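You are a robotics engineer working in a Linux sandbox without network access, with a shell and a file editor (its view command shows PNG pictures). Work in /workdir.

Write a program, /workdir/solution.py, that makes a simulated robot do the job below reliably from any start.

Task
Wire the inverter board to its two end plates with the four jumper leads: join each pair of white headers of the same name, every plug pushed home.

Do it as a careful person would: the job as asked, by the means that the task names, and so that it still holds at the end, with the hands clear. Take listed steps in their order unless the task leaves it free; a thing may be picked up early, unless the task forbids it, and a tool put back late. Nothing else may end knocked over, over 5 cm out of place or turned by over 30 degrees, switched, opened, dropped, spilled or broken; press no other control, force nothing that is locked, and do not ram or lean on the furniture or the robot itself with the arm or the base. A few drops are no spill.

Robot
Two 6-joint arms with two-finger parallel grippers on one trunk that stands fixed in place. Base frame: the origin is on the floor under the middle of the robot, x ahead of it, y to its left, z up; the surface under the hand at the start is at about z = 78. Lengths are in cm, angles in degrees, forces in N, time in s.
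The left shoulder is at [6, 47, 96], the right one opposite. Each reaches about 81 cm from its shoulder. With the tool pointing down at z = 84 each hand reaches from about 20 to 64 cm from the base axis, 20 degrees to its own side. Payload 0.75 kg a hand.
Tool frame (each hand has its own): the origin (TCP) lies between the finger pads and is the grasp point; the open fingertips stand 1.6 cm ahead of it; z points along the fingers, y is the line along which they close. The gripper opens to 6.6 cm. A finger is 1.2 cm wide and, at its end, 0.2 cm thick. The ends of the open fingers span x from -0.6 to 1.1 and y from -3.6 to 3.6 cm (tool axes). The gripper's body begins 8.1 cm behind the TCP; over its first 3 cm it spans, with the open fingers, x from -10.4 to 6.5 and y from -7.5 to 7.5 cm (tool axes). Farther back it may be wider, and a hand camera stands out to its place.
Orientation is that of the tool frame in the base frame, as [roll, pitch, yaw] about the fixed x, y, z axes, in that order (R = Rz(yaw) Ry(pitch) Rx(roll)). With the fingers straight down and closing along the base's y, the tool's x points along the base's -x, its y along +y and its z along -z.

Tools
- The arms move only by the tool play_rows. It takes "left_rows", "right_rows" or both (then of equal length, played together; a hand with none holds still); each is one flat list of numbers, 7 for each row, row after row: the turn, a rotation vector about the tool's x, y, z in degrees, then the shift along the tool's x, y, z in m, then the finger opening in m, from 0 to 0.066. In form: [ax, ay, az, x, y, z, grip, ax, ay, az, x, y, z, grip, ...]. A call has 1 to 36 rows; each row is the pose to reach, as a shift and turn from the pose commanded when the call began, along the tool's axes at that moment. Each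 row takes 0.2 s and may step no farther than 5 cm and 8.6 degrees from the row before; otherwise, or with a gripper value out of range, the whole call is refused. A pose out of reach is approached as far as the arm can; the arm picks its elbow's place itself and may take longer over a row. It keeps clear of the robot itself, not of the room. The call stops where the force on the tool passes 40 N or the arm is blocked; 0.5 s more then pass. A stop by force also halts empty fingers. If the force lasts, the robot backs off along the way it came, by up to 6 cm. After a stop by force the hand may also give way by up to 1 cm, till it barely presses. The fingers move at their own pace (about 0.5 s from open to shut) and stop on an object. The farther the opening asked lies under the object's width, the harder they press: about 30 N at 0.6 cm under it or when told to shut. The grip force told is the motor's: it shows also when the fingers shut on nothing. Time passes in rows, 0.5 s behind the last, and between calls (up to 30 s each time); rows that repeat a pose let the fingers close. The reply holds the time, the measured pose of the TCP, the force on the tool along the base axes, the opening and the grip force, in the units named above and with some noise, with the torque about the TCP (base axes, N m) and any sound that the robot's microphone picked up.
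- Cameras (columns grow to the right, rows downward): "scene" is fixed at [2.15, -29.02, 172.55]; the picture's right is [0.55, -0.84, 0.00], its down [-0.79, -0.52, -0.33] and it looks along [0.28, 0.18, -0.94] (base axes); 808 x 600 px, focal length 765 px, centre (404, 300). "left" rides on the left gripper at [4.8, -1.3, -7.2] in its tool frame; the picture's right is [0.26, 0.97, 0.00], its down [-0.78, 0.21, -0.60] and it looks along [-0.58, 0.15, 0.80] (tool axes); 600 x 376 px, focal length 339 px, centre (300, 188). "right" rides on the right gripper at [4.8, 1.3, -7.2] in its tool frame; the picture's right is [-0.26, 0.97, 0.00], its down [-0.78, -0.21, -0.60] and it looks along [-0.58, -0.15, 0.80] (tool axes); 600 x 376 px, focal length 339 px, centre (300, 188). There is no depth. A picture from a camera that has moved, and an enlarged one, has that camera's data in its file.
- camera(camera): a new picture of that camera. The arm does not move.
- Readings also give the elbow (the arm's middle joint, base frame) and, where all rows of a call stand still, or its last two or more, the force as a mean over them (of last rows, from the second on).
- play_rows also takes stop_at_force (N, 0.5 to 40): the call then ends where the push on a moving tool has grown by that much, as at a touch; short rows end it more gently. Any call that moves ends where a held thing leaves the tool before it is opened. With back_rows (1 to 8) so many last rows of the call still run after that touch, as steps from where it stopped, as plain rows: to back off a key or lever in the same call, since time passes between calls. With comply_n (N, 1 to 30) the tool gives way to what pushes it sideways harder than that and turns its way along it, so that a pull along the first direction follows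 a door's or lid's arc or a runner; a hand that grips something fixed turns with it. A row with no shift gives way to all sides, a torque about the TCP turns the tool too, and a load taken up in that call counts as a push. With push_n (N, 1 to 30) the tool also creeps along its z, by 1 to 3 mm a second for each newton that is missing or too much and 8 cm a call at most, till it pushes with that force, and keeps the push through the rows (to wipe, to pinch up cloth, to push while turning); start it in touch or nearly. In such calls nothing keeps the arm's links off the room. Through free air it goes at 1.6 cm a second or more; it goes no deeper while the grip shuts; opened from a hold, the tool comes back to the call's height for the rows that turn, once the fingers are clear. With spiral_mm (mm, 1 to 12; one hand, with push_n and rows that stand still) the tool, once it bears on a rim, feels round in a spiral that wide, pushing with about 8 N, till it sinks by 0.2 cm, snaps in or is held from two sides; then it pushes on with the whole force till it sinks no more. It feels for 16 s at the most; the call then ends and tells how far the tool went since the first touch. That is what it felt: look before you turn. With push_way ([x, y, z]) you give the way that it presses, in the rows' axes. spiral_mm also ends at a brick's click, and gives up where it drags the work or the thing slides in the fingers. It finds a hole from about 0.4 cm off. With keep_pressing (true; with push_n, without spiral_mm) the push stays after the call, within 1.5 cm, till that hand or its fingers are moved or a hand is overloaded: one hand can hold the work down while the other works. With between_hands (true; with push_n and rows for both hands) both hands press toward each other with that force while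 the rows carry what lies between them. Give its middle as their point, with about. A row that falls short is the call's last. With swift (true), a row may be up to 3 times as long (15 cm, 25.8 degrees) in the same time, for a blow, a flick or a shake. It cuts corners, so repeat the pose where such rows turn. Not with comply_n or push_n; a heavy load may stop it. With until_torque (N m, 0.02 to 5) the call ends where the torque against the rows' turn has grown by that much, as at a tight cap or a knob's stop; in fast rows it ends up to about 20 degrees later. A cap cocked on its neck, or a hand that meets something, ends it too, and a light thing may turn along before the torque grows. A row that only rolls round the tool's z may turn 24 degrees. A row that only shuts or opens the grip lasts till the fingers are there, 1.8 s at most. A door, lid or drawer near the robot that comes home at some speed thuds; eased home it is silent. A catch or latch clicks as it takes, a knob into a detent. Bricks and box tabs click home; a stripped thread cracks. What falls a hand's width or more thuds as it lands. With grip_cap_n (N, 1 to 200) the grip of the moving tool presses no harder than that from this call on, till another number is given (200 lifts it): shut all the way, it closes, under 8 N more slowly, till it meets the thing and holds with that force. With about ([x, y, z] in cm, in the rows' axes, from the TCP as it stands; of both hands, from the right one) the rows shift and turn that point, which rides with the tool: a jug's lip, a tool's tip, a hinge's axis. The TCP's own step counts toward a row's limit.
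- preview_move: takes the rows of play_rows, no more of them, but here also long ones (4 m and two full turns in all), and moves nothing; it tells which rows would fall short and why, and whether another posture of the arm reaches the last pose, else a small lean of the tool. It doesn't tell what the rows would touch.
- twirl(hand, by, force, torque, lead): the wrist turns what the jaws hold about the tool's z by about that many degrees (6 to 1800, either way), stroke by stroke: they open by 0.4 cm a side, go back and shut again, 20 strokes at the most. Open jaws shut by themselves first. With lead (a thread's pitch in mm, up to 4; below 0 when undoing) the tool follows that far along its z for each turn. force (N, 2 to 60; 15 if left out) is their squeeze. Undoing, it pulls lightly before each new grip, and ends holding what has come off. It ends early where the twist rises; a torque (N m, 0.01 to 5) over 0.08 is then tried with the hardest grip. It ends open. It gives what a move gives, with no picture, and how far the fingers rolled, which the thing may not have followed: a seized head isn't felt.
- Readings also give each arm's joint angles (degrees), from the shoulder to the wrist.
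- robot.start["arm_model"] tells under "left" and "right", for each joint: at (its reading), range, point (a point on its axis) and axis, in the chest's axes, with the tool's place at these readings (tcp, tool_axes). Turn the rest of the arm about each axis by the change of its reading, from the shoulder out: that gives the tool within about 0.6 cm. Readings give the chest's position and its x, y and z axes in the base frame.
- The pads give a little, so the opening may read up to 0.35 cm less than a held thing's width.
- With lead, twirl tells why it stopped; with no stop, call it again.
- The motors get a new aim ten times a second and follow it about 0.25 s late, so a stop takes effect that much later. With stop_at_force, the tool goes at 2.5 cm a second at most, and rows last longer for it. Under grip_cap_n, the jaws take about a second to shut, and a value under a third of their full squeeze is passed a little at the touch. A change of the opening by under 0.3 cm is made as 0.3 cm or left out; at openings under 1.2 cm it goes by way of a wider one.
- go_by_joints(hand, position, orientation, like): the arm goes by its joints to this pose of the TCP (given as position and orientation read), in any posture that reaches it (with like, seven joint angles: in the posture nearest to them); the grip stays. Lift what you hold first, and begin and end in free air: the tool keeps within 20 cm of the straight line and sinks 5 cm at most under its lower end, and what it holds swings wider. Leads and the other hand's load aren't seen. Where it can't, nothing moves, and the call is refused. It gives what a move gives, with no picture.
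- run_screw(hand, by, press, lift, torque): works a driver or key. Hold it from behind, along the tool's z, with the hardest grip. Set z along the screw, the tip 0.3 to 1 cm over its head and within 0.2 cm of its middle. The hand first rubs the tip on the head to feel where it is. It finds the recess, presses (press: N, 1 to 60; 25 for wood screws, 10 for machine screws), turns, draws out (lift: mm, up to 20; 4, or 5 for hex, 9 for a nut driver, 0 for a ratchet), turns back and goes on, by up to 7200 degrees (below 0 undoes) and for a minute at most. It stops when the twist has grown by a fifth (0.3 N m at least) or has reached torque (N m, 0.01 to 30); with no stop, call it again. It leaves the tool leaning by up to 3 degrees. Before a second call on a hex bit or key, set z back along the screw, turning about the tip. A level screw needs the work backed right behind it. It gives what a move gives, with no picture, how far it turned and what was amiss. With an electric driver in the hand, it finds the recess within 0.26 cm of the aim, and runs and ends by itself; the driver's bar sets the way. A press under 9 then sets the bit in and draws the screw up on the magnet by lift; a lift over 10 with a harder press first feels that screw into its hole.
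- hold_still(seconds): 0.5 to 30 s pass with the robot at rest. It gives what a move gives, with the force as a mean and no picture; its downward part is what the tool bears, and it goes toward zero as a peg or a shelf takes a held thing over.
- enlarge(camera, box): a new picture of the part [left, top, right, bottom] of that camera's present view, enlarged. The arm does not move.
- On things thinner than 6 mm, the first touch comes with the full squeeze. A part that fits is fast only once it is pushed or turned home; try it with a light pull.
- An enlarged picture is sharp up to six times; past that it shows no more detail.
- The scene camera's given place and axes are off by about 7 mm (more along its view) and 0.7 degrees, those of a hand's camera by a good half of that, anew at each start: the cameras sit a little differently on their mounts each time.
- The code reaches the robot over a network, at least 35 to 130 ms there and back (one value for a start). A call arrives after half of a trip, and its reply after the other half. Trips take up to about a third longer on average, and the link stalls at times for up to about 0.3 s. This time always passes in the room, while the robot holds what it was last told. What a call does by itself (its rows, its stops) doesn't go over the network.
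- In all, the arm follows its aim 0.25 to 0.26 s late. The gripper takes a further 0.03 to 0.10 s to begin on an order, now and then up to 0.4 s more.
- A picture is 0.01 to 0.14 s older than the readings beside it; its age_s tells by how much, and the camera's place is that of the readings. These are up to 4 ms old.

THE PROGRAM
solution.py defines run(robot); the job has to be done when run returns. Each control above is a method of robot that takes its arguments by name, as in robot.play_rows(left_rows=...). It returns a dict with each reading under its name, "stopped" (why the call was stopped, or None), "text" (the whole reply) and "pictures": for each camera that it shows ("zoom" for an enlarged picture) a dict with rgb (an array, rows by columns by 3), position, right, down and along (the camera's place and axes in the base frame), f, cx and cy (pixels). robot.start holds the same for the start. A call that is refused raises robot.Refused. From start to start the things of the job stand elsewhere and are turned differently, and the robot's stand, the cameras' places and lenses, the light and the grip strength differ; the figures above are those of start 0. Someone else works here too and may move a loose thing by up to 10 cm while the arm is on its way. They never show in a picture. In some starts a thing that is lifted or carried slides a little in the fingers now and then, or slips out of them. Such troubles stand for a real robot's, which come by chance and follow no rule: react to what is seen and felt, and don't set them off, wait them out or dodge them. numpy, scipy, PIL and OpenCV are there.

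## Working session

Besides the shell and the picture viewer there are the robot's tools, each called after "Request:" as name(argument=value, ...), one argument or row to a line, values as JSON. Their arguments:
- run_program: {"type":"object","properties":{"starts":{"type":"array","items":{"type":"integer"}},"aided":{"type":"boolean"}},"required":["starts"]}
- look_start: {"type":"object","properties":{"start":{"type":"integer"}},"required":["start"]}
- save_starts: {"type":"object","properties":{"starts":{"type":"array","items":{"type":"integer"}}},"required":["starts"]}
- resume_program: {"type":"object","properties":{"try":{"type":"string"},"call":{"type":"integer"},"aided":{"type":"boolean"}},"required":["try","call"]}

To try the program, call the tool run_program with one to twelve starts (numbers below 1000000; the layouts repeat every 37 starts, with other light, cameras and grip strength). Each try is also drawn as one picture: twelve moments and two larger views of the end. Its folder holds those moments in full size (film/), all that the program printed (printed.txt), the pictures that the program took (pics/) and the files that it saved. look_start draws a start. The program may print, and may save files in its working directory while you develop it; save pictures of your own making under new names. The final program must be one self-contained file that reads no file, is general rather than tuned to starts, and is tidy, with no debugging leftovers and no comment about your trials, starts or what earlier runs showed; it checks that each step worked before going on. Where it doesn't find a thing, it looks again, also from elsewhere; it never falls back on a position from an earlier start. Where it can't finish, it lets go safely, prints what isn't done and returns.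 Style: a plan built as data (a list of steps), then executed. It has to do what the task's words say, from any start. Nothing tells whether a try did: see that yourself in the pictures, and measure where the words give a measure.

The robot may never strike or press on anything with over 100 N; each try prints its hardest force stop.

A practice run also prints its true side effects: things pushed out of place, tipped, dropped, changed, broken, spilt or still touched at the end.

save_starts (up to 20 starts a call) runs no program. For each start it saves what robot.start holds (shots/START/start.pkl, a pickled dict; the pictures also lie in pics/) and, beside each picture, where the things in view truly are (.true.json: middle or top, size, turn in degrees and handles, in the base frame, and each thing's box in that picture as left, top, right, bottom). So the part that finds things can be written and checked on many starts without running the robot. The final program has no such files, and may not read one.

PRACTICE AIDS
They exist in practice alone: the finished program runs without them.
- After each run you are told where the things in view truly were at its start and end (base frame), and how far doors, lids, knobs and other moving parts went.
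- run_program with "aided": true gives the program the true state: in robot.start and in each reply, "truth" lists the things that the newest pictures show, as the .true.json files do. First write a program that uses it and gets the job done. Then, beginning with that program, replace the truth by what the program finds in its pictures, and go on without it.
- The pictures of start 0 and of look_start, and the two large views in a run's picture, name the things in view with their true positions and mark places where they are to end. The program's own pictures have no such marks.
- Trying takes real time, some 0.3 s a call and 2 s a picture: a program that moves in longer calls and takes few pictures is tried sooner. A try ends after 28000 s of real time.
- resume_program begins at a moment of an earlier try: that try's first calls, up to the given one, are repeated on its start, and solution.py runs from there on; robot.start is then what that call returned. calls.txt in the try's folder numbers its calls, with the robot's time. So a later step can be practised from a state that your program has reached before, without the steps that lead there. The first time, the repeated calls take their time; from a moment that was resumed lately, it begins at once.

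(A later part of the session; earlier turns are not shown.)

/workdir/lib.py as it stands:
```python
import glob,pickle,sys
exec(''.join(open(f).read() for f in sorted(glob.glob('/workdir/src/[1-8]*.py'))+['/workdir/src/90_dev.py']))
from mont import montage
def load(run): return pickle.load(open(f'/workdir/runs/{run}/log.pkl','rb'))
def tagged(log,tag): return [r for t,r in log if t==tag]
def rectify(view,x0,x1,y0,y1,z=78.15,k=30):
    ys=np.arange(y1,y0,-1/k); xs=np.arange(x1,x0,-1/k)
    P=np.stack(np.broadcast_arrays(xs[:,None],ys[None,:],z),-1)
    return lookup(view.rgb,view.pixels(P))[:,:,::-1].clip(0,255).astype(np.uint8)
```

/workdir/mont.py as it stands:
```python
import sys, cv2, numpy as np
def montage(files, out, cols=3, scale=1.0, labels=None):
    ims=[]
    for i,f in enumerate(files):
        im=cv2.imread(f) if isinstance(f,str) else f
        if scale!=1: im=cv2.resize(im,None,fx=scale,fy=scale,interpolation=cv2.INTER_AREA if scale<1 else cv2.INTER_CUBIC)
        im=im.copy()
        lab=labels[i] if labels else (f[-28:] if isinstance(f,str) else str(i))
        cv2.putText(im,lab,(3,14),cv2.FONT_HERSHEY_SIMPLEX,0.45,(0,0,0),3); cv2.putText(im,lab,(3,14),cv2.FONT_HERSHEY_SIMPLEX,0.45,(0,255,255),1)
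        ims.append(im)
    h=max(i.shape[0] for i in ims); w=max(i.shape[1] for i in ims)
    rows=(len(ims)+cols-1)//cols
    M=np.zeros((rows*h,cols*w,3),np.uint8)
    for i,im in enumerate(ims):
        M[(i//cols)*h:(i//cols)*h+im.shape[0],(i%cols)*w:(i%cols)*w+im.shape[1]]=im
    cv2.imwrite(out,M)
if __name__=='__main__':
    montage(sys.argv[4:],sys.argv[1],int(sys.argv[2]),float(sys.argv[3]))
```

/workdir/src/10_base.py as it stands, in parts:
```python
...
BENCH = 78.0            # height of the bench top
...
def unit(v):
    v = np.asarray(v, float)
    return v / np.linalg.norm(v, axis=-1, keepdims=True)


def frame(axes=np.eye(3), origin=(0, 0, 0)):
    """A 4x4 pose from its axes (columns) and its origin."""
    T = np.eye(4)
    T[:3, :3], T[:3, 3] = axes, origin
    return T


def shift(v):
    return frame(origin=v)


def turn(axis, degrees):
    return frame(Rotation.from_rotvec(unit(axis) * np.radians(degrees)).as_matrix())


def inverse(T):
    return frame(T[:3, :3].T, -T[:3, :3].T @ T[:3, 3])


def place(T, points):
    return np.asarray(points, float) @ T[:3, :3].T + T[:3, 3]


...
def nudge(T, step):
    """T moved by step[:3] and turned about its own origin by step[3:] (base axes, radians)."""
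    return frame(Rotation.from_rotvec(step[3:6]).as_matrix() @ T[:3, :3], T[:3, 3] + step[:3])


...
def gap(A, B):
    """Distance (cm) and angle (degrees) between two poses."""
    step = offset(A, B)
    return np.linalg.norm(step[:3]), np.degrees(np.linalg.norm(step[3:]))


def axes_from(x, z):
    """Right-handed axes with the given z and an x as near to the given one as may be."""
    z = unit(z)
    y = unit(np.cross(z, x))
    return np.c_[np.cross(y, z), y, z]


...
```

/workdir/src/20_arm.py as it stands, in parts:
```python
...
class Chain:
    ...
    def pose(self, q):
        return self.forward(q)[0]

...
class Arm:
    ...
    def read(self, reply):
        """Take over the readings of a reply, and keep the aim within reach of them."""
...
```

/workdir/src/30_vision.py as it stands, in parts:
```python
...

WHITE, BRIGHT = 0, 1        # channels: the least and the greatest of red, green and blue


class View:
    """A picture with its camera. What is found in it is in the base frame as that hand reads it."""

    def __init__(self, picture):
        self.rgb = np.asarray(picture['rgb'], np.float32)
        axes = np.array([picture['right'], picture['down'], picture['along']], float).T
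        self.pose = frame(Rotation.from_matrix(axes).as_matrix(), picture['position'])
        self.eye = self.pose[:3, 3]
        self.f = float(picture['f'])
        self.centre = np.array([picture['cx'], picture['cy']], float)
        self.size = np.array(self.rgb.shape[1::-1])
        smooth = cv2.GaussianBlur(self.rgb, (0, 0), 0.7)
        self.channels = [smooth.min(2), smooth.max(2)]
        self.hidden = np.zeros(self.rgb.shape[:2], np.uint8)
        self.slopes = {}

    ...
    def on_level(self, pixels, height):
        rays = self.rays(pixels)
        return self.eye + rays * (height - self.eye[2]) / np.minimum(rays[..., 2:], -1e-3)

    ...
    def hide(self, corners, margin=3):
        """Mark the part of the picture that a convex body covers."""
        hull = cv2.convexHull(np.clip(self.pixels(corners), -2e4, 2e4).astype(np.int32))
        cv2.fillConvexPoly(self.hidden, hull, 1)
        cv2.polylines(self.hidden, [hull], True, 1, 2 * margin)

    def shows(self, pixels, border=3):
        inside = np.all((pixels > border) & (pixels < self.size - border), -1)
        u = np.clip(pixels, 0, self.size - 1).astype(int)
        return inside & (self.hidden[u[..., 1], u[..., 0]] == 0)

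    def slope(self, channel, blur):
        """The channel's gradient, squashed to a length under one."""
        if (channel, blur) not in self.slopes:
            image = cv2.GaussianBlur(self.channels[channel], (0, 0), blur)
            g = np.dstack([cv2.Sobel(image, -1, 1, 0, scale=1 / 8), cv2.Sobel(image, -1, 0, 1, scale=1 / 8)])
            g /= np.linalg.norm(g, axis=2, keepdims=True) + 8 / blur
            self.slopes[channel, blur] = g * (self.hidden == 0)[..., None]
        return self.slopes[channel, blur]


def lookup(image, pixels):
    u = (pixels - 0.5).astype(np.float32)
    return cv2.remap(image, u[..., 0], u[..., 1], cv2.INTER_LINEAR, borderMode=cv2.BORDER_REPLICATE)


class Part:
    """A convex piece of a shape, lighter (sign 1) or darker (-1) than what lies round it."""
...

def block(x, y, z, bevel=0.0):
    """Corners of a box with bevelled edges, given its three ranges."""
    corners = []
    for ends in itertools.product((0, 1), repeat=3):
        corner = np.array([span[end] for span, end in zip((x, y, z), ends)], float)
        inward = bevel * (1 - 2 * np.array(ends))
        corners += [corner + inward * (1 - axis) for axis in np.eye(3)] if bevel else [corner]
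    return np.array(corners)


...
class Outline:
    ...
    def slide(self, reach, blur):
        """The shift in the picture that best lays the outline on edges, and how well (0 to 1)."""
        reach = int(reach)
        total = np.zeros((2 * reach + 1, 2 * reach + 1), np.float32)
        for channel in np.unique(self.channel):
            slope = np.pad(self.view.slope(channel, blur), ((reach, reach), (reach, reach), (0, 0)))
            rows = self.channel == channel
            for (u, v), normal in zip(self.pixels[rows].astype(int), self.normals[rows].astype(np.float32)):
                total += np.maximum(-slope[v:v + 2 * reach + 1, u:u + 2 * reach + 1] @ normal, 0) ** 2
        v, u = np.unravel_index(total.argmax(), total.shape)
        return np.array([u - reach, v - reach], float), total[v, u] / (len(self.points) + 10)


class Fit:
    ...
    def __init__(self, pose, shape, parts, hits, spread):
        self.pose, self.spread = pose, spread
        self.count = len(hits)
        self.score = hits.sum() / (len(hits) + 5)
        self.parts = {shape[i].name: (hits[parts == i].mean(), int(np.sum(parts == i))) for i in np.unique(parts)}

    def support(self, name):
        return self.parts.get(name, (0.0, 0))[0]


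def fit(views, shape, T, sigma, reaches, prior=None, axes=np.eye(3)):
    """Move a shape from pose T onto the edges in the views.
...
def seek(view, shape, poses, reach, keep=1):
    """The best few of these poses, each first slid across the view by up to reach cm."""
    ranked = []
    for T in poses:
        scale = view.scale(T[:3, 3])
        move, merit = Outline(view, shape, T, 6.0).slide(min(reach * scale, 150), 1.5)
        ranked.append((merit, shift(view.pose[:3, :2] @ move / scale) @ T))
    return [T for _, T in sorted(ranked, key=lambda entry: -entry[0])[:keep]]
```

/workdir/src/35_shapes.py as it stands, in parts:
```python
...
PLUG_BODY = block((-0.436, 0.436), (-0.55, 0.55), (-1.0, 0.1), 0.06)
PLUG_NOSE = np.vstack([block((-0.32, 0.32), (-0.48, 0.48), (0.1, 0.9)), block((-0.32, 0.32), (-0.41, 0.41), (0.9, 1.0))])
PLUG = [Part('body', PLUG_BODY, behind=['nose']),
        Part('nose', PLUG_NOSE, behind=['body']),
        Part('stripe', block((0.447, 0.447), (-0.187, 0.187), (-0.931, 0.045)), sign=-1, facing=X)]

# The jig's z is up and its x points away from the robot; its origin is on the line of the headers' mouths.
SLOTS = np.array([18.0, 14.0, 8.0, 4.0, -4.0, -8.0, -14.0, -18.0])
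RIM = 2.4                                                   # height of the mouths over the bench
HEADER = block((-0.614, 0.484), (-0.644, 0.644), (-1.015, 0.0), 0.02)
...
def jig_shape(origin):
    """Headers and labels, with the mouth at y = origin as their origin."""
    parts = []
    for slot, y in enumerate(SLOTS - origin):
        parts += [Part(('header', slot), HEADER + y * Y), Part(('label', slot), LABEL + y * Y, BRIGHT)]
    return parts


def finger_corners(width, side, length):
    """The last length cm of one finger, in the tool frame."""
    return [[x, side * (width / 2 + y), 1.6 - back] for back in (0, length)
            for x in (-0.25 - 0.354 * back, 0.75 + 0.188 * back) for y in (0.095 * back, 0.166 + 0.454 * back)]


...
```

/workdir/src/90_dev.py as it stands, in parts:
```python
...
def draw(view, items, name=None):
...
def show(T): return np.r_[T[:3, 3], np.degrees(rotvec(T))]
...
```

View /workdir/tmp/m1.png

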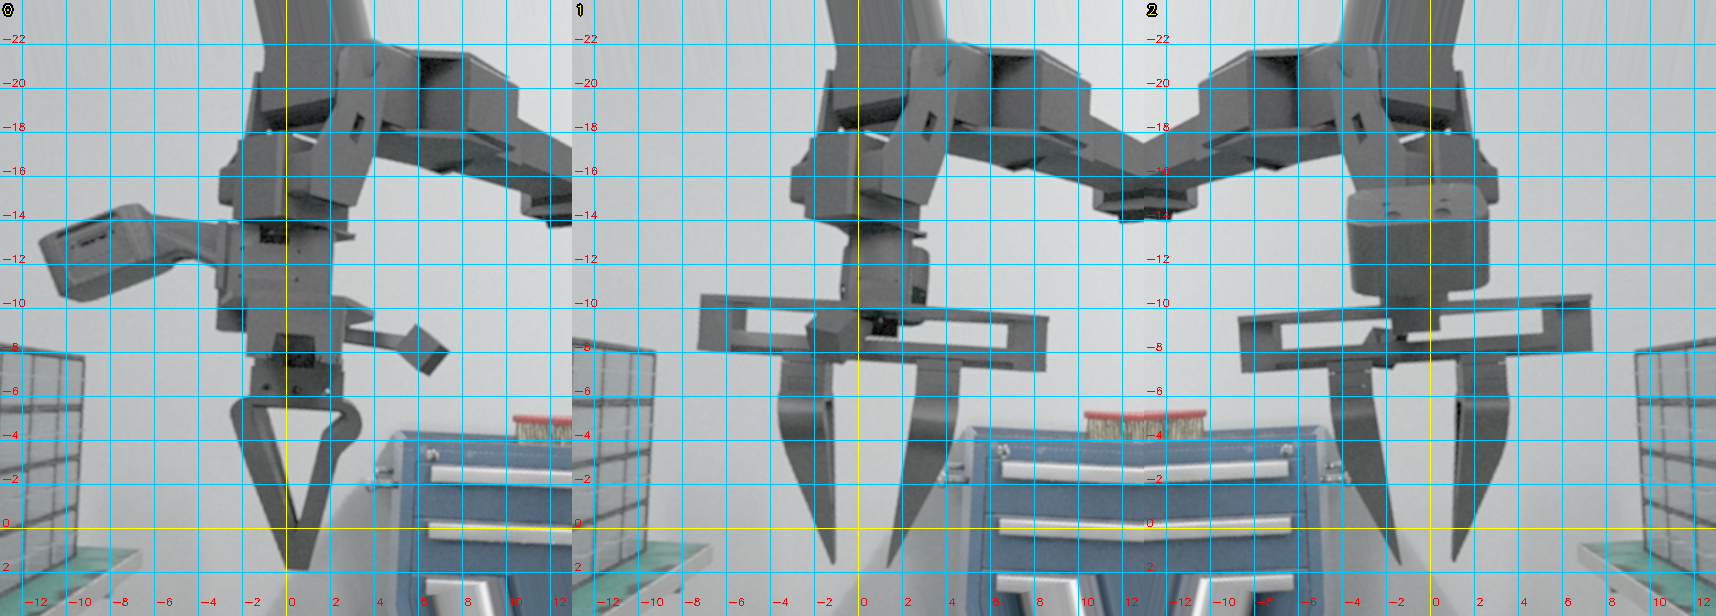

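```bash
cd /workdir; python3 - <<'E'
s=open('src/30_vision.py').read()
s=s.replace("WHITE, BRIGHT = 0, 1        # channels: the least and the greatest of red, green and blue",
"WHITE, BRIGHT, GREEN = 0, 1, 2      # channels: the least and the greatest of the three colours, and green")
s=s.replace("self.channels = [smooth.min(2), smooth.max(2)]","self.channels = [smooth.min(2), smooth.max(2), smooth[..., 1].copy()]")
s=s.replace("""        self.score = hits.sum() / (len(hits) + 5)
""","""        self.score = hits.sum() / (len(hits) + 5)
        self.merit = 3 * hits.sum() - 2 * len(hits)
""")
s=s.replace('''            slope = np.pad(self.view.slope(channel, blur), ((reach, reach), (reach, reach), (0, 0)))
            rows = self.channel == channel
            for (u, v), normal in zip(self.pixels[rows].astype(int), self.normals[rows].astype(np.float32)):
''','''            slope = self.view.slope(channel, blur)
            rows = self.channel == channel
            for (u, v), normal in zip(self.pixels[rows].astype(int) + RIM_PX - reach, self.normals[rows].astype(np.float32)):
''')
s=s.replace('''            self.slopes[channel, blur] = g * (self.hidden == 0)[..., None]
''','''            g[self.hidden > 0] = 0
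            self.slopes[channel, blur] = np.pad(g, ((RIM_PX, RIM_PX), (RIM_PX, RIM_PX), (0, 0)))
''')
s=s.replace('''        """The channel's gradient, squashed to a length under one."""''','''        """The channel's gradient, squashed to a length under one, with an empty border."""''')
s=s.replace("min(reach * scale, 150)","min(reach * scale, RIM_PX)").replace("RIM_PX","BORDER")
s=s.replace("\n\n\nclass View:","\nBORDER = 150                        # the farthest that an outline is slid, in pixels\n\n\nclass View:")
s=s.replace('''def block(x, y, z, bevel=0.0):''','''def moved(shape, T, tag):
    """A copy of a shape at pose T, with its parts' names tagged."""
    return [Part((tag, part.name), place(T, part.corners), part.channel, part.sign,
                 None if part.facing is None else T[:3, :3] @ part.facing, [(tag, name) for name in part.behind])
            for part in shape]


def block(x, y, z, bevel=0.0):''')
open('src/30_vision.py','w').write(s)
E
cat > src/50_jig.py <<'E'


# ---------------------------------------------------------------- finding the jig

def jig_guesses(view, slots, count=6):
    """Level poses of the jig at which these headers and their labels would lie on light patches."""
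    xs, ys = np.arange(28, 66, 0.25), np.arange(-50, 50, 0.25)

    def lightness(channel, height):
        pixels = view.pixels(np.stack(np.broadcast_arrays(xs[:, None], ys, height), -1))
        image = np.log(lookup(cv2.blur(view.channels[channel], (3, 3)), pixels) + 30)
        return np.where(view.shows(pixels), image, np.nan).astype(np.float32)

    def stands_out(image, size, sides):
        middle = cv2.blur(np.nan_to_num(image), size)
        steps = [middle - np.roll(image, (-dx, -dy), (0, 1)) for dx, dy in sides]
        return cv2.dilate(np.clip(np.nan_to_num(np.sort(steps, 0)[len(steps) // 4]), 0, 0.5), np.ones((3, 3)))

    headers = stands_out(lightness(WHITE, BENCH + RIM - 0.4), (3, 3), [(5, 0), (-4, 0), (0, 7), (0, -7)])
    labels = stands_out(lightness(BRIGHT, BENCH + 0.6), (9, 3), [(dx, dy) for dx in (3, -4) for dy in (-3, 3)])
    found = []
    for yaw, stretch in itertools.product(np.arange(-10, 11, 2.0), (0.93, 1.0, 1.07)):
        total = 0
        for y in (SLOTS[slots] - SLOTS[slots].mean()) * stretch:
            for image, x in ((headers, 0.0), (labels, -2.0)):
                move = np.round(place(turn(Z, yaw), [x, y, 0])[:2] / 0.25).astype(int)
                total = total + np.roll(image, -move, (0, 1))
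        for i, j in np.argwhere((total == cv2.dilate(total, np.ones((9, 9)))) & (total > 0.6 * total.max())):
            found.append((total[i, j], shift([xs[i], ys[j], BENCH + RIM]) @ turn(Z, yaw)))
    guesses = []
    for _, T in sorted(found, key=lambda entry: -entry[0]):
        if len(guesses) < count and all(gap(T, other)[0] > 1.5 for other in guesses):
            guesses.append(T)
    return [T @ shift(-SLOTS[slots].mean() * Y) for T in guesses]


def swung(view, T, axis, degrees):
    """Pose T as it would be found if the camera were turned by that much."""
    return shift(view.eye) @ turn(axis, degrees) @ shift(-view.eye) @ T


def fit_jig(view, guess, slots, reach):
    """The jig's pose near a guess: first from these slots alone, then from all that the view shows."""
    middle = SLOTS[slots].mean()
    whole = jig_shape(middle)
    near = [part for part in whole if part.name[1] in slots]
    T = guess @ shift(middle * Y)
    ray = T[:3, 3] - view.eye
    poses = [shift(ray * depth) @ nudge(T, np.r_[0, 0, 0, unit(ray) * np.radians(roll)])
             for depth in (-0.08, -0.04, 0, 0.04, 0.08) for roll in (-4, -2, 0, 2, 4)]
    fits = [fit([view], near, start, (2, 4), (0.25, 0.2, 0.12, 0.08)) for start in seek(view, near, poses, reach, 2)]
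    best = max(fits, key=lambda f: f.score)
    if best.score > 0.3:
        best = fit([view], whole, best.pose, (2, 4), (0.3, 0.2, 0.12, 0.08, 0.05), prior=T)
    best.pose = best.pose @ shift(-middle * Y)
    best.slots = [slot for slot in range(len(SLOTS))
                  if max(best.support(('header', slot)), best.support(('label', slot))) > 0.55]
    return best
E
cat > t_jig.py <<'E'
from lib import *
def mkview(r,key='z'):
    v=View(r['pictures'][key])
    for side in (1,-1): v.hide(place(r['tool'],finger_corners(r['width'],side,6.0)))
    return v
if __name__=='__main__':
  ims=[]
  for run in sys.argv[1:]:
    log=load(run); t=tagged(log,'truth')[0]
    for tag in ('Jl','Jr','Al','Ar','Bl','Br'):
        v=mkview(tagged(log,tag)[0]); slots=[0,1,2,3] if tag[1]=='l' else [4,5,6,7]
        t0=time.time(); G=jig_guesses(v,slots); t1=time.time()
        F=[fit_jig(v,g,slots,0.8) for g in G]; b=max(F,key=lambda f:(len(f.slots),f.score))
        print(run,tag,[(len(f.slots),round(float(f.score),2)) for f in F],show(b.pose)-[t['hx'],t['cy'],80.4,0,0,0],round(t1-t0,1),round(time.time()-t1,1))
        if tag[0]=='A': ims.append(cv2.resize(draw(v,[(jig_shape(0),b.pose)]),(800,500),interpolation=cv2.INTER_AREA))
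  montage(ims,'tmp/m1.png',2,1)
E
python3 t_jig.py 018_start21 018_start16
```

```text
018_start21 Jl [(0, 0.28), (2, 0.3), (0, 0.27), (4, 0.59), (0, 0.27), (6, 0.53)] [-0.25 -8.19  0.66  0.59 -2.86 -0.98] 0.1 0.5
018_start21 Jr [(6, 0.71), (4, 0.61), (8, 0.9), (4, 0.41), (6, 0.6), (4, 0.64)] [ 0.29  0.61  0.06 -0.37 -0.16  0.3 ] 0.1 0.5
018_start21 Al [(8, 0.87), (4, 0.49), (1, 0.27), (4, 0.56), (3, 0.43), (3, 0.42)] [ 0.34  0.64  0.28  1.44 -2.11 -0.95] 0.1 0.7
018_start21 Ar [(4, 0.61), (8, 0.94), (4, 0.6), (8, 0.95), (4, 0.54), (1, 0.28)] [ 0.24  0.56  0.41 -0.47 -0.66  0.09] 0.1 0.7
018_start21 Bl [(0, 0.27), (0, 0.24), (4, 0.56), (1, 0.2), (2, 0.3), (0, 0.25)] [ -0.21 -20.99  -0.57   1.8   -1.75  -0.92] 0.1 0.6
018_start21 Br [(4, 0.61), (8, 0.99), (4, 0.6), (8, 0.99), (1, 0.25), (4, 0.57)] [ 0.31  0.73  0.03 -0.3  -0.46  0.33] 0.1 0.8
018_start16 Jl [(4, 0.58), (0, 0.24), (8, 0.95), (4, 0.6), (0, 0.22), (0, 0.19)] [-0.87  0.55 -0.46  0.7  -0.31 -2.52] 0.1 0.6
018_start16 Jr [(8, 0.95), (5, 0.5), (8, 0.95), (4, 0.58), (1, 0.29), (4, 0.6)] [-1.6   1.38  1.12  1.05  0.54  1.97] 0.1 0.5
018_start16 Al [(4, 0.52), (8, 0.9), (8, 0.91), (0, 0.25), (2, 0.31), (4, 0.54)] [-0.94  0.3  -0.47  0.77 -0.34 -2.53] 0.1 0.7
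018_start16 Ar [(4, 0.6), (8, 0.99), (8, 0.99), (4, 0.62), (2, 0.36), (4, 0.44)] [-1.54  1.57  0.8   0.92  0.81  1.97] 0.1 0.7
018_start16 Bl [(4, 0.57), (0, 0.23), (8, 0.95), (5, 0.59), (0, 0.16), (0, 0.19)] [-1.02  0.51 -0.47  0.65 -0.1  -2.55] 0.1 0.7
018_start16 Br [(4, 0.61), (4, 0.61), (8, 0.99), (8, 0.99), (2, 0.36), (3, 0.46)] [-1.46  1.4   0.79  1.05  0.85  2.04] 0.1 0.7
```

```bash
cd /workdir; python3 - <<'E'
s=open('src/50_jig.py').read()
a=s.index('def jig_guesses'); b=s.index('def swung')
s=s[:a]+'''def jig_guesses(view, slots, count=10):
    """Level poses of the jig that put these headers and labels on light patches, behind the mat's edge."""
    xs, ys = np.arange(28, 66, 0.25), np.arange(-50, 50, 0.25)

    def laid_flat(image, height):
        pixels = view.pixels(np.stack(np.broadcast_arrays(xs[:, None], ys, height), -1))
        return np.where(view.shows(pixels), np.log(lookup(cv2.blur(image, (3, 3)), pixels) + 30), np.nan)

    def stands_out(image, size, sides):
        middle = cv2.blur(np.nan_to_num(image), size)
        steps = np.sort([middle - np.roll(image, (-dx, -dy), (0, 1)) for dx, dy in sides], 0)
        return cv2.dilate(np.clip(np.nan_to_num(steps[len(steps) // 4]), 0, 0.4), np.ones((3, 3)))

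    warmth = laid_flat(view.rgb[..., 0], BENCH + 0.6) - laid_flat(view.rgb[..., 1], BENCH + 0.6)
    signs = [(stands_out(laid_flat(view.channels[WHITE], BENCH + 2), (3, 3), [(5, 0), (-4, 0), (0, 7), (0, -7)]), 0, 0),
             (stands_out(laid_flat(view.channels[BRIGHT], BENCH + 0.6), (9, 3), [(3, 0), (-4, 0)]), -2, 0),
             (stands_out(warmth, (3, 3), [(-8, 0), (-12, 0)]), -2, 2),
             (stands_out(warmth, (3, 3), [(-8, 0), (-12, 0)]), -2, -2)]
    found = []
    for yaw, stretch in itertools.product(np.arange(-10, 11, 2.0), (0.93, 1.0, 1.07)):
        total = 0
        for y, (image, dx, dy) in itertools.product((SLOTS[slots] - SLOTS[slots].mean()) * stretch, signs):
            move = np.round(place(turn(Z, yaw), [dx, y + dy, 0])[:2] / 0.25).astype(int)
            total = total + np.roll(image, -move, (0, 1))
        for i, j in np.argwhere((total == cv2.dilate(total, np.ones((9, 9)))) & (total > 0.6 * total.max())):
            found.append((total[i, j], shift([xs[i], ys[j], BENCH + RIM]) @ turn(Z, yaw)))
    guesses = []
    for _, T in sorted(found, key=lambda entry: -entry[0]):
        if len(guesses) < count and all(gap(T, other)[0] > 1.5 for other in guesses):
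            guesses.append(T)
    return [T @ shift(-SLOTS[slots].mean() * Y) for T in guesses]


'''+s[s.index('def fit_jig'):]
open('src/50_jig.py','w').write(s)
E
python3 t_jig.py 018_start21 018_start16 | cut -c1-220
```

```text
018_start21 Jl [(4, 0.59), (5, 0.63), (8, 0.9), (3, 0.37), (5, 0.52), (5, 0.63), (3, 0.37), (0, 0.28), (4, 0.61), (1, 0.3)] [ 0.07  0.95 -0.32  1.73 -1.39 -0.93] 0.1 0.9
018_start21 Jr [(6, 0.7), (4, 0.6), (8, 0.9), (4, 0.64), (6, 0.7), (6, 0.56), (3, 0.41), (0, 0.23), (1, 0.23), (6, 0.49)] [ 0.29  0.62  0.06 -0.37 -0.16  0.3 ] 0.1 1.0
018_start21 Al [(8, 0.87), (4, 0.49), (4, 0.56), (2, 0.28), (1, 0.27), (8, 0.86), (4, 0.53), (4, 0.54), (2, 0.37), (3, 0.42)] [ 0.34  0.64  0.28  1.44 -2.11 -0.95] 0.1 1.2
018_start21 Ar [(8, 0.94), (4, 0.61), (8, 0.95), (4, 0.6), (4, 0.54), (2, 0.3), (4, 0.6), (4, 0.38), (2, 0.35), (2, 0.32)] [ 0.24  0.56  0.41 -0.47 -0.66  0.09] 0.1 1.2
018_start21 Bl [(4, 0.56), (3, 0.42), (3, 0.28), (8, 0.92), (1, 0.3), (3, 0.44), (3, 0.29), (3, 0.34), (4, 0.35), (4, 0.54)] [ 0.19  0.79 -0.07  1.57 -1.73 -1.  ] 0.1 1.1
018_start21 Br [(4, 0.61), (4, 0.6), (8, 0.99), (0, 0.26), (4, 0.57), (4, 0.6), (2, 0.43), (2, 0.34), (0, 0.25), (4, 0.52)] [ 0.31  0.73  0.03 -0.3  -0.46  0.33] 0.1 1.0
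018_start16 Jl [(4, 0.58), (8, 0.95), (4, 0.6), (2, 0.35), (3, 0.32), (4, 0.58), (4, 0.37), (3, 0.37), (2, 0.26), (0, 0.24)] [-0.87  0.55 -0.46  0.7  -0.32 -2.52] 0.1 0.8
018_start16 Jr [(8, 0.95), (8, 0.95), (5, 0.51), (4, 0.58), (1, 0.29), (4, 0.51), (5, 0.59), (4, 0.6), (2, 0.35), (4, 0.5)] [-1.6   1.37  1.12  1.04  0.54  1.97] 0.1 0.8
018_start16 Al [(4, 0.52), (8, 0.9), (8, 0.91), (4, 0.53), (2, 0.31), (4, 0.54), (2, 0.22), (4, 0.55), (4, 0.55), (4, 0.49)] [-0.94  0.3  -0.47  0.77 -0.34 -2.53] 0.1 1.2
018_start16 Ar [(8, 0.99), (4, 0.6), (8, 0.99), (4, 0.62), (4, 0.55), (2, 0.43), (4, 0.58), (2, 0.35), (4, 0.62), (3, 0.39)] [-1.54  1.57  0.8   0.92  0.82  1.98] 0.1 1.3
018_start16 Bl [(4, 0.57), (8, 0.95), (5, 0.59), (2, 0.33), (1, 0.26), (3, 0.33), (4, 0.55), (2, 0.33), (4, 0.49), (3, 0.4)] [-1.02  0.51 -0.47  0.65 -0.1  -2.55] 0.1 1.2
018_start16 Br [(8, 0.99), (4, 0.61), (4, 0.61), (8, 0.99), (0, 0.21), (4, 0.6), (3, 0.47), (2, 0.36), (4, 0.39), (4, 0.53)] [-1.46  1.4   0.79  1.05  0.85  2.04] 0.1 1.2
```

```bash
cd /workdir; python3 - <<'E'
s=open('src/35_shapes.py').read()
s=s.replace('''sign=-1, facing=X)]
''','''sign=-1, facing=X)]
STUB = [[0.15 * np.cos(a), 0.15 * np.sin(a), z] for a in np.arange(8) * np.pi / 4 for z in (-2.2, -1.0)]
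WIRED_PLUG = PLUG + [Part('wire', STUB, GREEN, -1, behind=['body'], keep=lambda p: np.abs(p[:, 2] + 1.6) < 0.55)]
WIRE = 19.0                                                 # length of a lead between its plugs
''')
open('src/35_shapes.py','w').write(s)
E
cat > src/55_leads.py <<'E'


# ---------------------------------------------------------------- finding plugs and leads

class Ground:
    """A patch of the bench as a view shows it, laid flat. Places on it are in the jig's frame."""
    CELLS = 16      # to the cm

    def __init__(self, view, jig, x_range, y_range, height):
        self.view, self.jig, self.height = view, jig, height - RIM
        self.corner = np.array([x_range[0], y_range[0]])
        xs, ys = np.arange(*x_range, 1 / self.CELLS), np.arange(*y_range, 1 / self.CELLS)
        self.points = np.stack(np.broadcast_arrays(xs[:, None], ys, self.height), -1)
        self.pixels = view.pixels(place(jig, self.points))
        self.seen = view.shows(self.pixels)

    def disc(self, width):
        return cv2.getStructuringElement(cv2.MORPH_ELLIPSE, (int(width * self.CELLS) | 1,) * 2)

    def white_spots(self, allowed):
        """Places (base frame) of the white things of about a plug's width, the fattest first."""
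        white = lookup(self.view.channels[WHITE], self.pixels)
        around = cv2.morphologyEx(white, cv2.MORPH_OPEN, self.disc(2.8))
        mask = (white > 1.15 * around + 22) & self.seen
        depth = cv2.GaussianBlur(cv2.distanceTransform(mask.astype(np.uint8), cv2.DIST_L2, 3), (0, 0), 2) / self.CELLS
        peaks = np.argwhere((depth == cv2.dilate(depth, self.disc(1.2))) & (depth > 0.22) & allowed(self.points))
        peaks = sorted(map(tuple, peaks), key=lambda cell: -depth[cell])
        return [place(self.jig, self.points[cell]) for cell in peaks]

    def wire_map(self):
        """From 0 to 1: how much darker than the mat beside it each place is."""
        green = lookup(self.view.channels[GREEN], self.pixels)
        mat = cv2.morphologyEx(np.minimum(green, 1.2 * np.median(green[self.seen])), cv2.MORPH_CLOSE, self.disc(0.9))
        return np.where(self.seen, np.clip(2 - 2 * green / (mat + 1), 0, 1), 0.3).astype(np.float32)

    def sample(self, image, points):
        return lookup(image, (points[..., :2] - self.corner)[..., ::-1] * self.CELLS + 0.5)


def resting(axes, view, spot, level):
    """The plug with these axes that the view shows at spot and whose lowest corner is on that level."""
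    height = level - (np.vstack([PLUG_BODY, PLUG_NOSE]) @ axes[2]).min()
    return frame(axes, view.on_level(view.pixels(spot), height))


def flat_attitudes():
    return [axes_from(Z, place(turn(Z, yaw), X)) for yaw in range(0, 360, 12)]


def find_plug(view, poses, reach, sigma=(1.5, (5, 5, 12))):
    """The best fit of a plug near any of these poses, whichever way it is rolled."""
    reaches = (0.15, 0.1, 0.06, 0.03)
    fits = [fit([view], WIRED_PLUG, T, sigma, reaches) for T in seek(view, WIRED_PLUG, poses, reach, 3)]
    best = max(fits, key=lambda f: f.merit)
    if best.score > 0.3:
        others = [best.pose @ turn(X, flip) @ turn(Z, roll) for flip in (0, 180) for roll in (0, 90, 180, 270)]
        best = max([best] + [fit([view], WIRED_PLUG, T, sigma, reaches) for T in others], key=lambda f: f.merit)
    return best


def find_plugs(ground, allowed, attitudes, limit=24):
    """The fits of all plugs on a patch of ground. attitudes(spot) gives the ways one might lie there."""
    view, found = ground.view, []
    level = place(ground.jig, [0, 0, -RIM])[2]
    for spot in ground.white_spots(allowed)[:limit]:
        pixel = view.pixels(spot)[None]
        hulls = [cv2.convexHull(view.pixels(place(f.pose, np.vstack([PLUG_BODY, PLUG_NOSE]))).astype(np.float32))
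                 for f in found]
        if any(cv2.pointPolygonTest(hull, tuple(map(float, pixel[0])), False) > 0 for hull in hulls):
            continue
        level = spot[2] - ground.height - RIM
        best = find_plug(view, [resting(axes, view, spot, level) for axes in attitudes(spot)], 0.8)
        if best.score > 0.5 and all(gap(best.pose, f.pose)[0] > 0.8 for f in found):
            found.append(best)
    return found


class Lead:
    """A loose lead: its plugs' poses and the course of its wire, in the jig's frame."""

    def __init__(self, plugs, wire):
        self.plugs, self.wire = plugs, wire
        bodies = [place(T, np.outer(np.linspace(-1, 1, 9), Z))[:, :2] for T in plugs]
        self.course = np.vstack([wire, *bodies])
        self.under = []         # the leads that lie on this one


def trace(ground, darkness, A, B):
    """The wire's course from plug A to plug B, and how well the picture bears it out."""
    share = np.linspace(0, 1, 77)[:, None]
    a, b = place(A, -Z), place(B, -Z)
    handles = a, a - A[:3, 2] * WIRE / 3.3, b - B[:3, 2] * WIRE / 3.3, b
    curve = sum(weight * share ** k * (1 - share) ** (3 - k) * point
                for k, (weight, point) in enumerate(zip((1, 3, 3, 1), handles)))[:, :2]
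    steps = np.gradient(curve, axis=0)
    length = np.linalg.norm(steps, axis=1).sum()
    if abs(length - WIRE) > 2.5:
        return curve, 0.0
    across = unit(steps)[:, ::-1] * [1, -1]
    bends = np.sin(np.pi * share * np.arange(1, 5)).T[:, :, None] * across
    for blur, step in ((0.5, 0.25), (0.2, 0.08), (0.08, 0.03)):
        image = cv2.GaussianBlur(darkness, (0, 0), blur * ground.CELLS)
        for order in (0, 1, 0, 1, 2, 3) * 2:
            amounts = np.arange(-5, 6) * step / (order + 1)
            tries = curve + amounts[:, None, None] * bends[order]
            curve = tries[np.argmax(ground.sample(image, tries).mean(1) - 0.003 * np.abs(amounts) * (order + 1))]
    return curve, ground.sample(image, curve[None]).mean() - 0.04 * abs(length - WIRE)


def find_leads(view, jig):
    """The loose leads that lie flat round the jig."""
    ground = Ground(view, jig, (-24, 10), (-44, 44), 0.3)
    fits = find_plugs(ground, lambda p: (p[..., 0] < -3.0) | (np.abs(p[..., 1]) > 21), lambda spot: flat_attitudes())
    plugs = []
    for found in fits:
        T, eye = inverse(jig) @ found.pose, place(inverse(jig), view.eye)
        ray = T[:3, 3] - eye
        plugs.append(frame(T[:3, :3], eye + ray * (0.44 - RIM - eye[2]) / ray[2]))
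    darkness = ground.wire_map()
    joins = [(*trace(ground, darkness, plugs[i], plugs[j]), i, j) for i, j in itertools.combinations(range(len(plugs)), 2)]
    leads, used = [], set()
    for wire, merit, i, j in sorted(joins, key=lambda entry: -entry[1]):
        if merit > 0.35 and not used & {i, j}:
            leads.append(Lead([plugs[i], plugs[j]], wire))
            leads[-1].merit = merit; leads[-1].fits = fits[i], fits[j]
            used |= {i, j}
    for i in set(range(len(plugs))) - used:
        if fits[i].score > 0.7 and fits[i].support('wire') > 0.6:
            leads.append(Lead([plugs[i]], place(plugs[i], np.outer(np.linspace(-1, -1 - WIRE, 77), Z))[:, :2]))
            leads[-1].merit = 0; leads[-1].fits = fits[i],
    find_leads.fits = fits
    return leads
E
cat > t_leads.py <<'E'
from lib import *
from t_jig import mkview
def drawleads(v,J,leads,fits,k=16):
    g=Ground(v,J,(-20,4),(-38,38),0.3); im=lookup(v.rgb,g.pixels)[::-1,::-1,::-1].clip(0,255).astype(np.uint8).copy(); im[~g.seen[::-1,::-1]]//=3
    P=lambda p:(int((38-p[1])*k),int((4-p[0])*k))
    for n,l in enumerate(leads):
        col=[(255,255,0),(255,0,255),(0,255,255),(255,128,0),(0,255,0)][n%5]
        for p in l.wire[::3]: cv2.circle(im,P(p),1,col,-1)
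        for T in l.plugs: cv2.arrowedLine(im,P(place(T,-Z)),P(place(T,Z*1.6)),col if T[2,0]>0.7 else (0,0,255),1,tipLength=0.2)
        cv2.putText(im,f'{n}:{l.merit:.2f} u{[leads.index(o) for o in l.under]}',P(l.wire[30]+[0.5,0]),0,0.5,col,1)
    for f in fits: cv2.putText(im,f'{f.score:.2f}',P(place(inverse(J),f.pose[:3,3])+[-1.6,1,0]),0,0.4,(255,255,255),1)
    return im
if __name__=='__main__':
  ims=[]
  for run in sys.argv[2:]:
    log=load(run)
    for tag in sys.argv[1].split(','):
        v=mkview(tagged(log,tag)[0]); slots=[0,1,2,3] if tag[1]=='l' else [4,5,6,7]
        J=max([fit_jig(v,g,slots,0.8) for g in jig_guesses(v,slots)],key=lambda f:(len(f.slots),f.score)).pose
        t0=time.time(); leads=find_leads(v,J); print(run,tag,len(find_leads.fits),len(leads),round(time.time()-t0,1))
        ims.append(drawleads(v,J,leads,find_leads.fits))
  montage(ims,'tmp/m1.png',1,1)
E
python3 t_leads.py Bl,Br 018_start21 018_start16
```

```text
018_start21 Bl 7 4 1.7
018_start21 Br 9 3 2.7
018_start16 Bl 6 4 1.7
018_start16 Br 9 4 2.4
```

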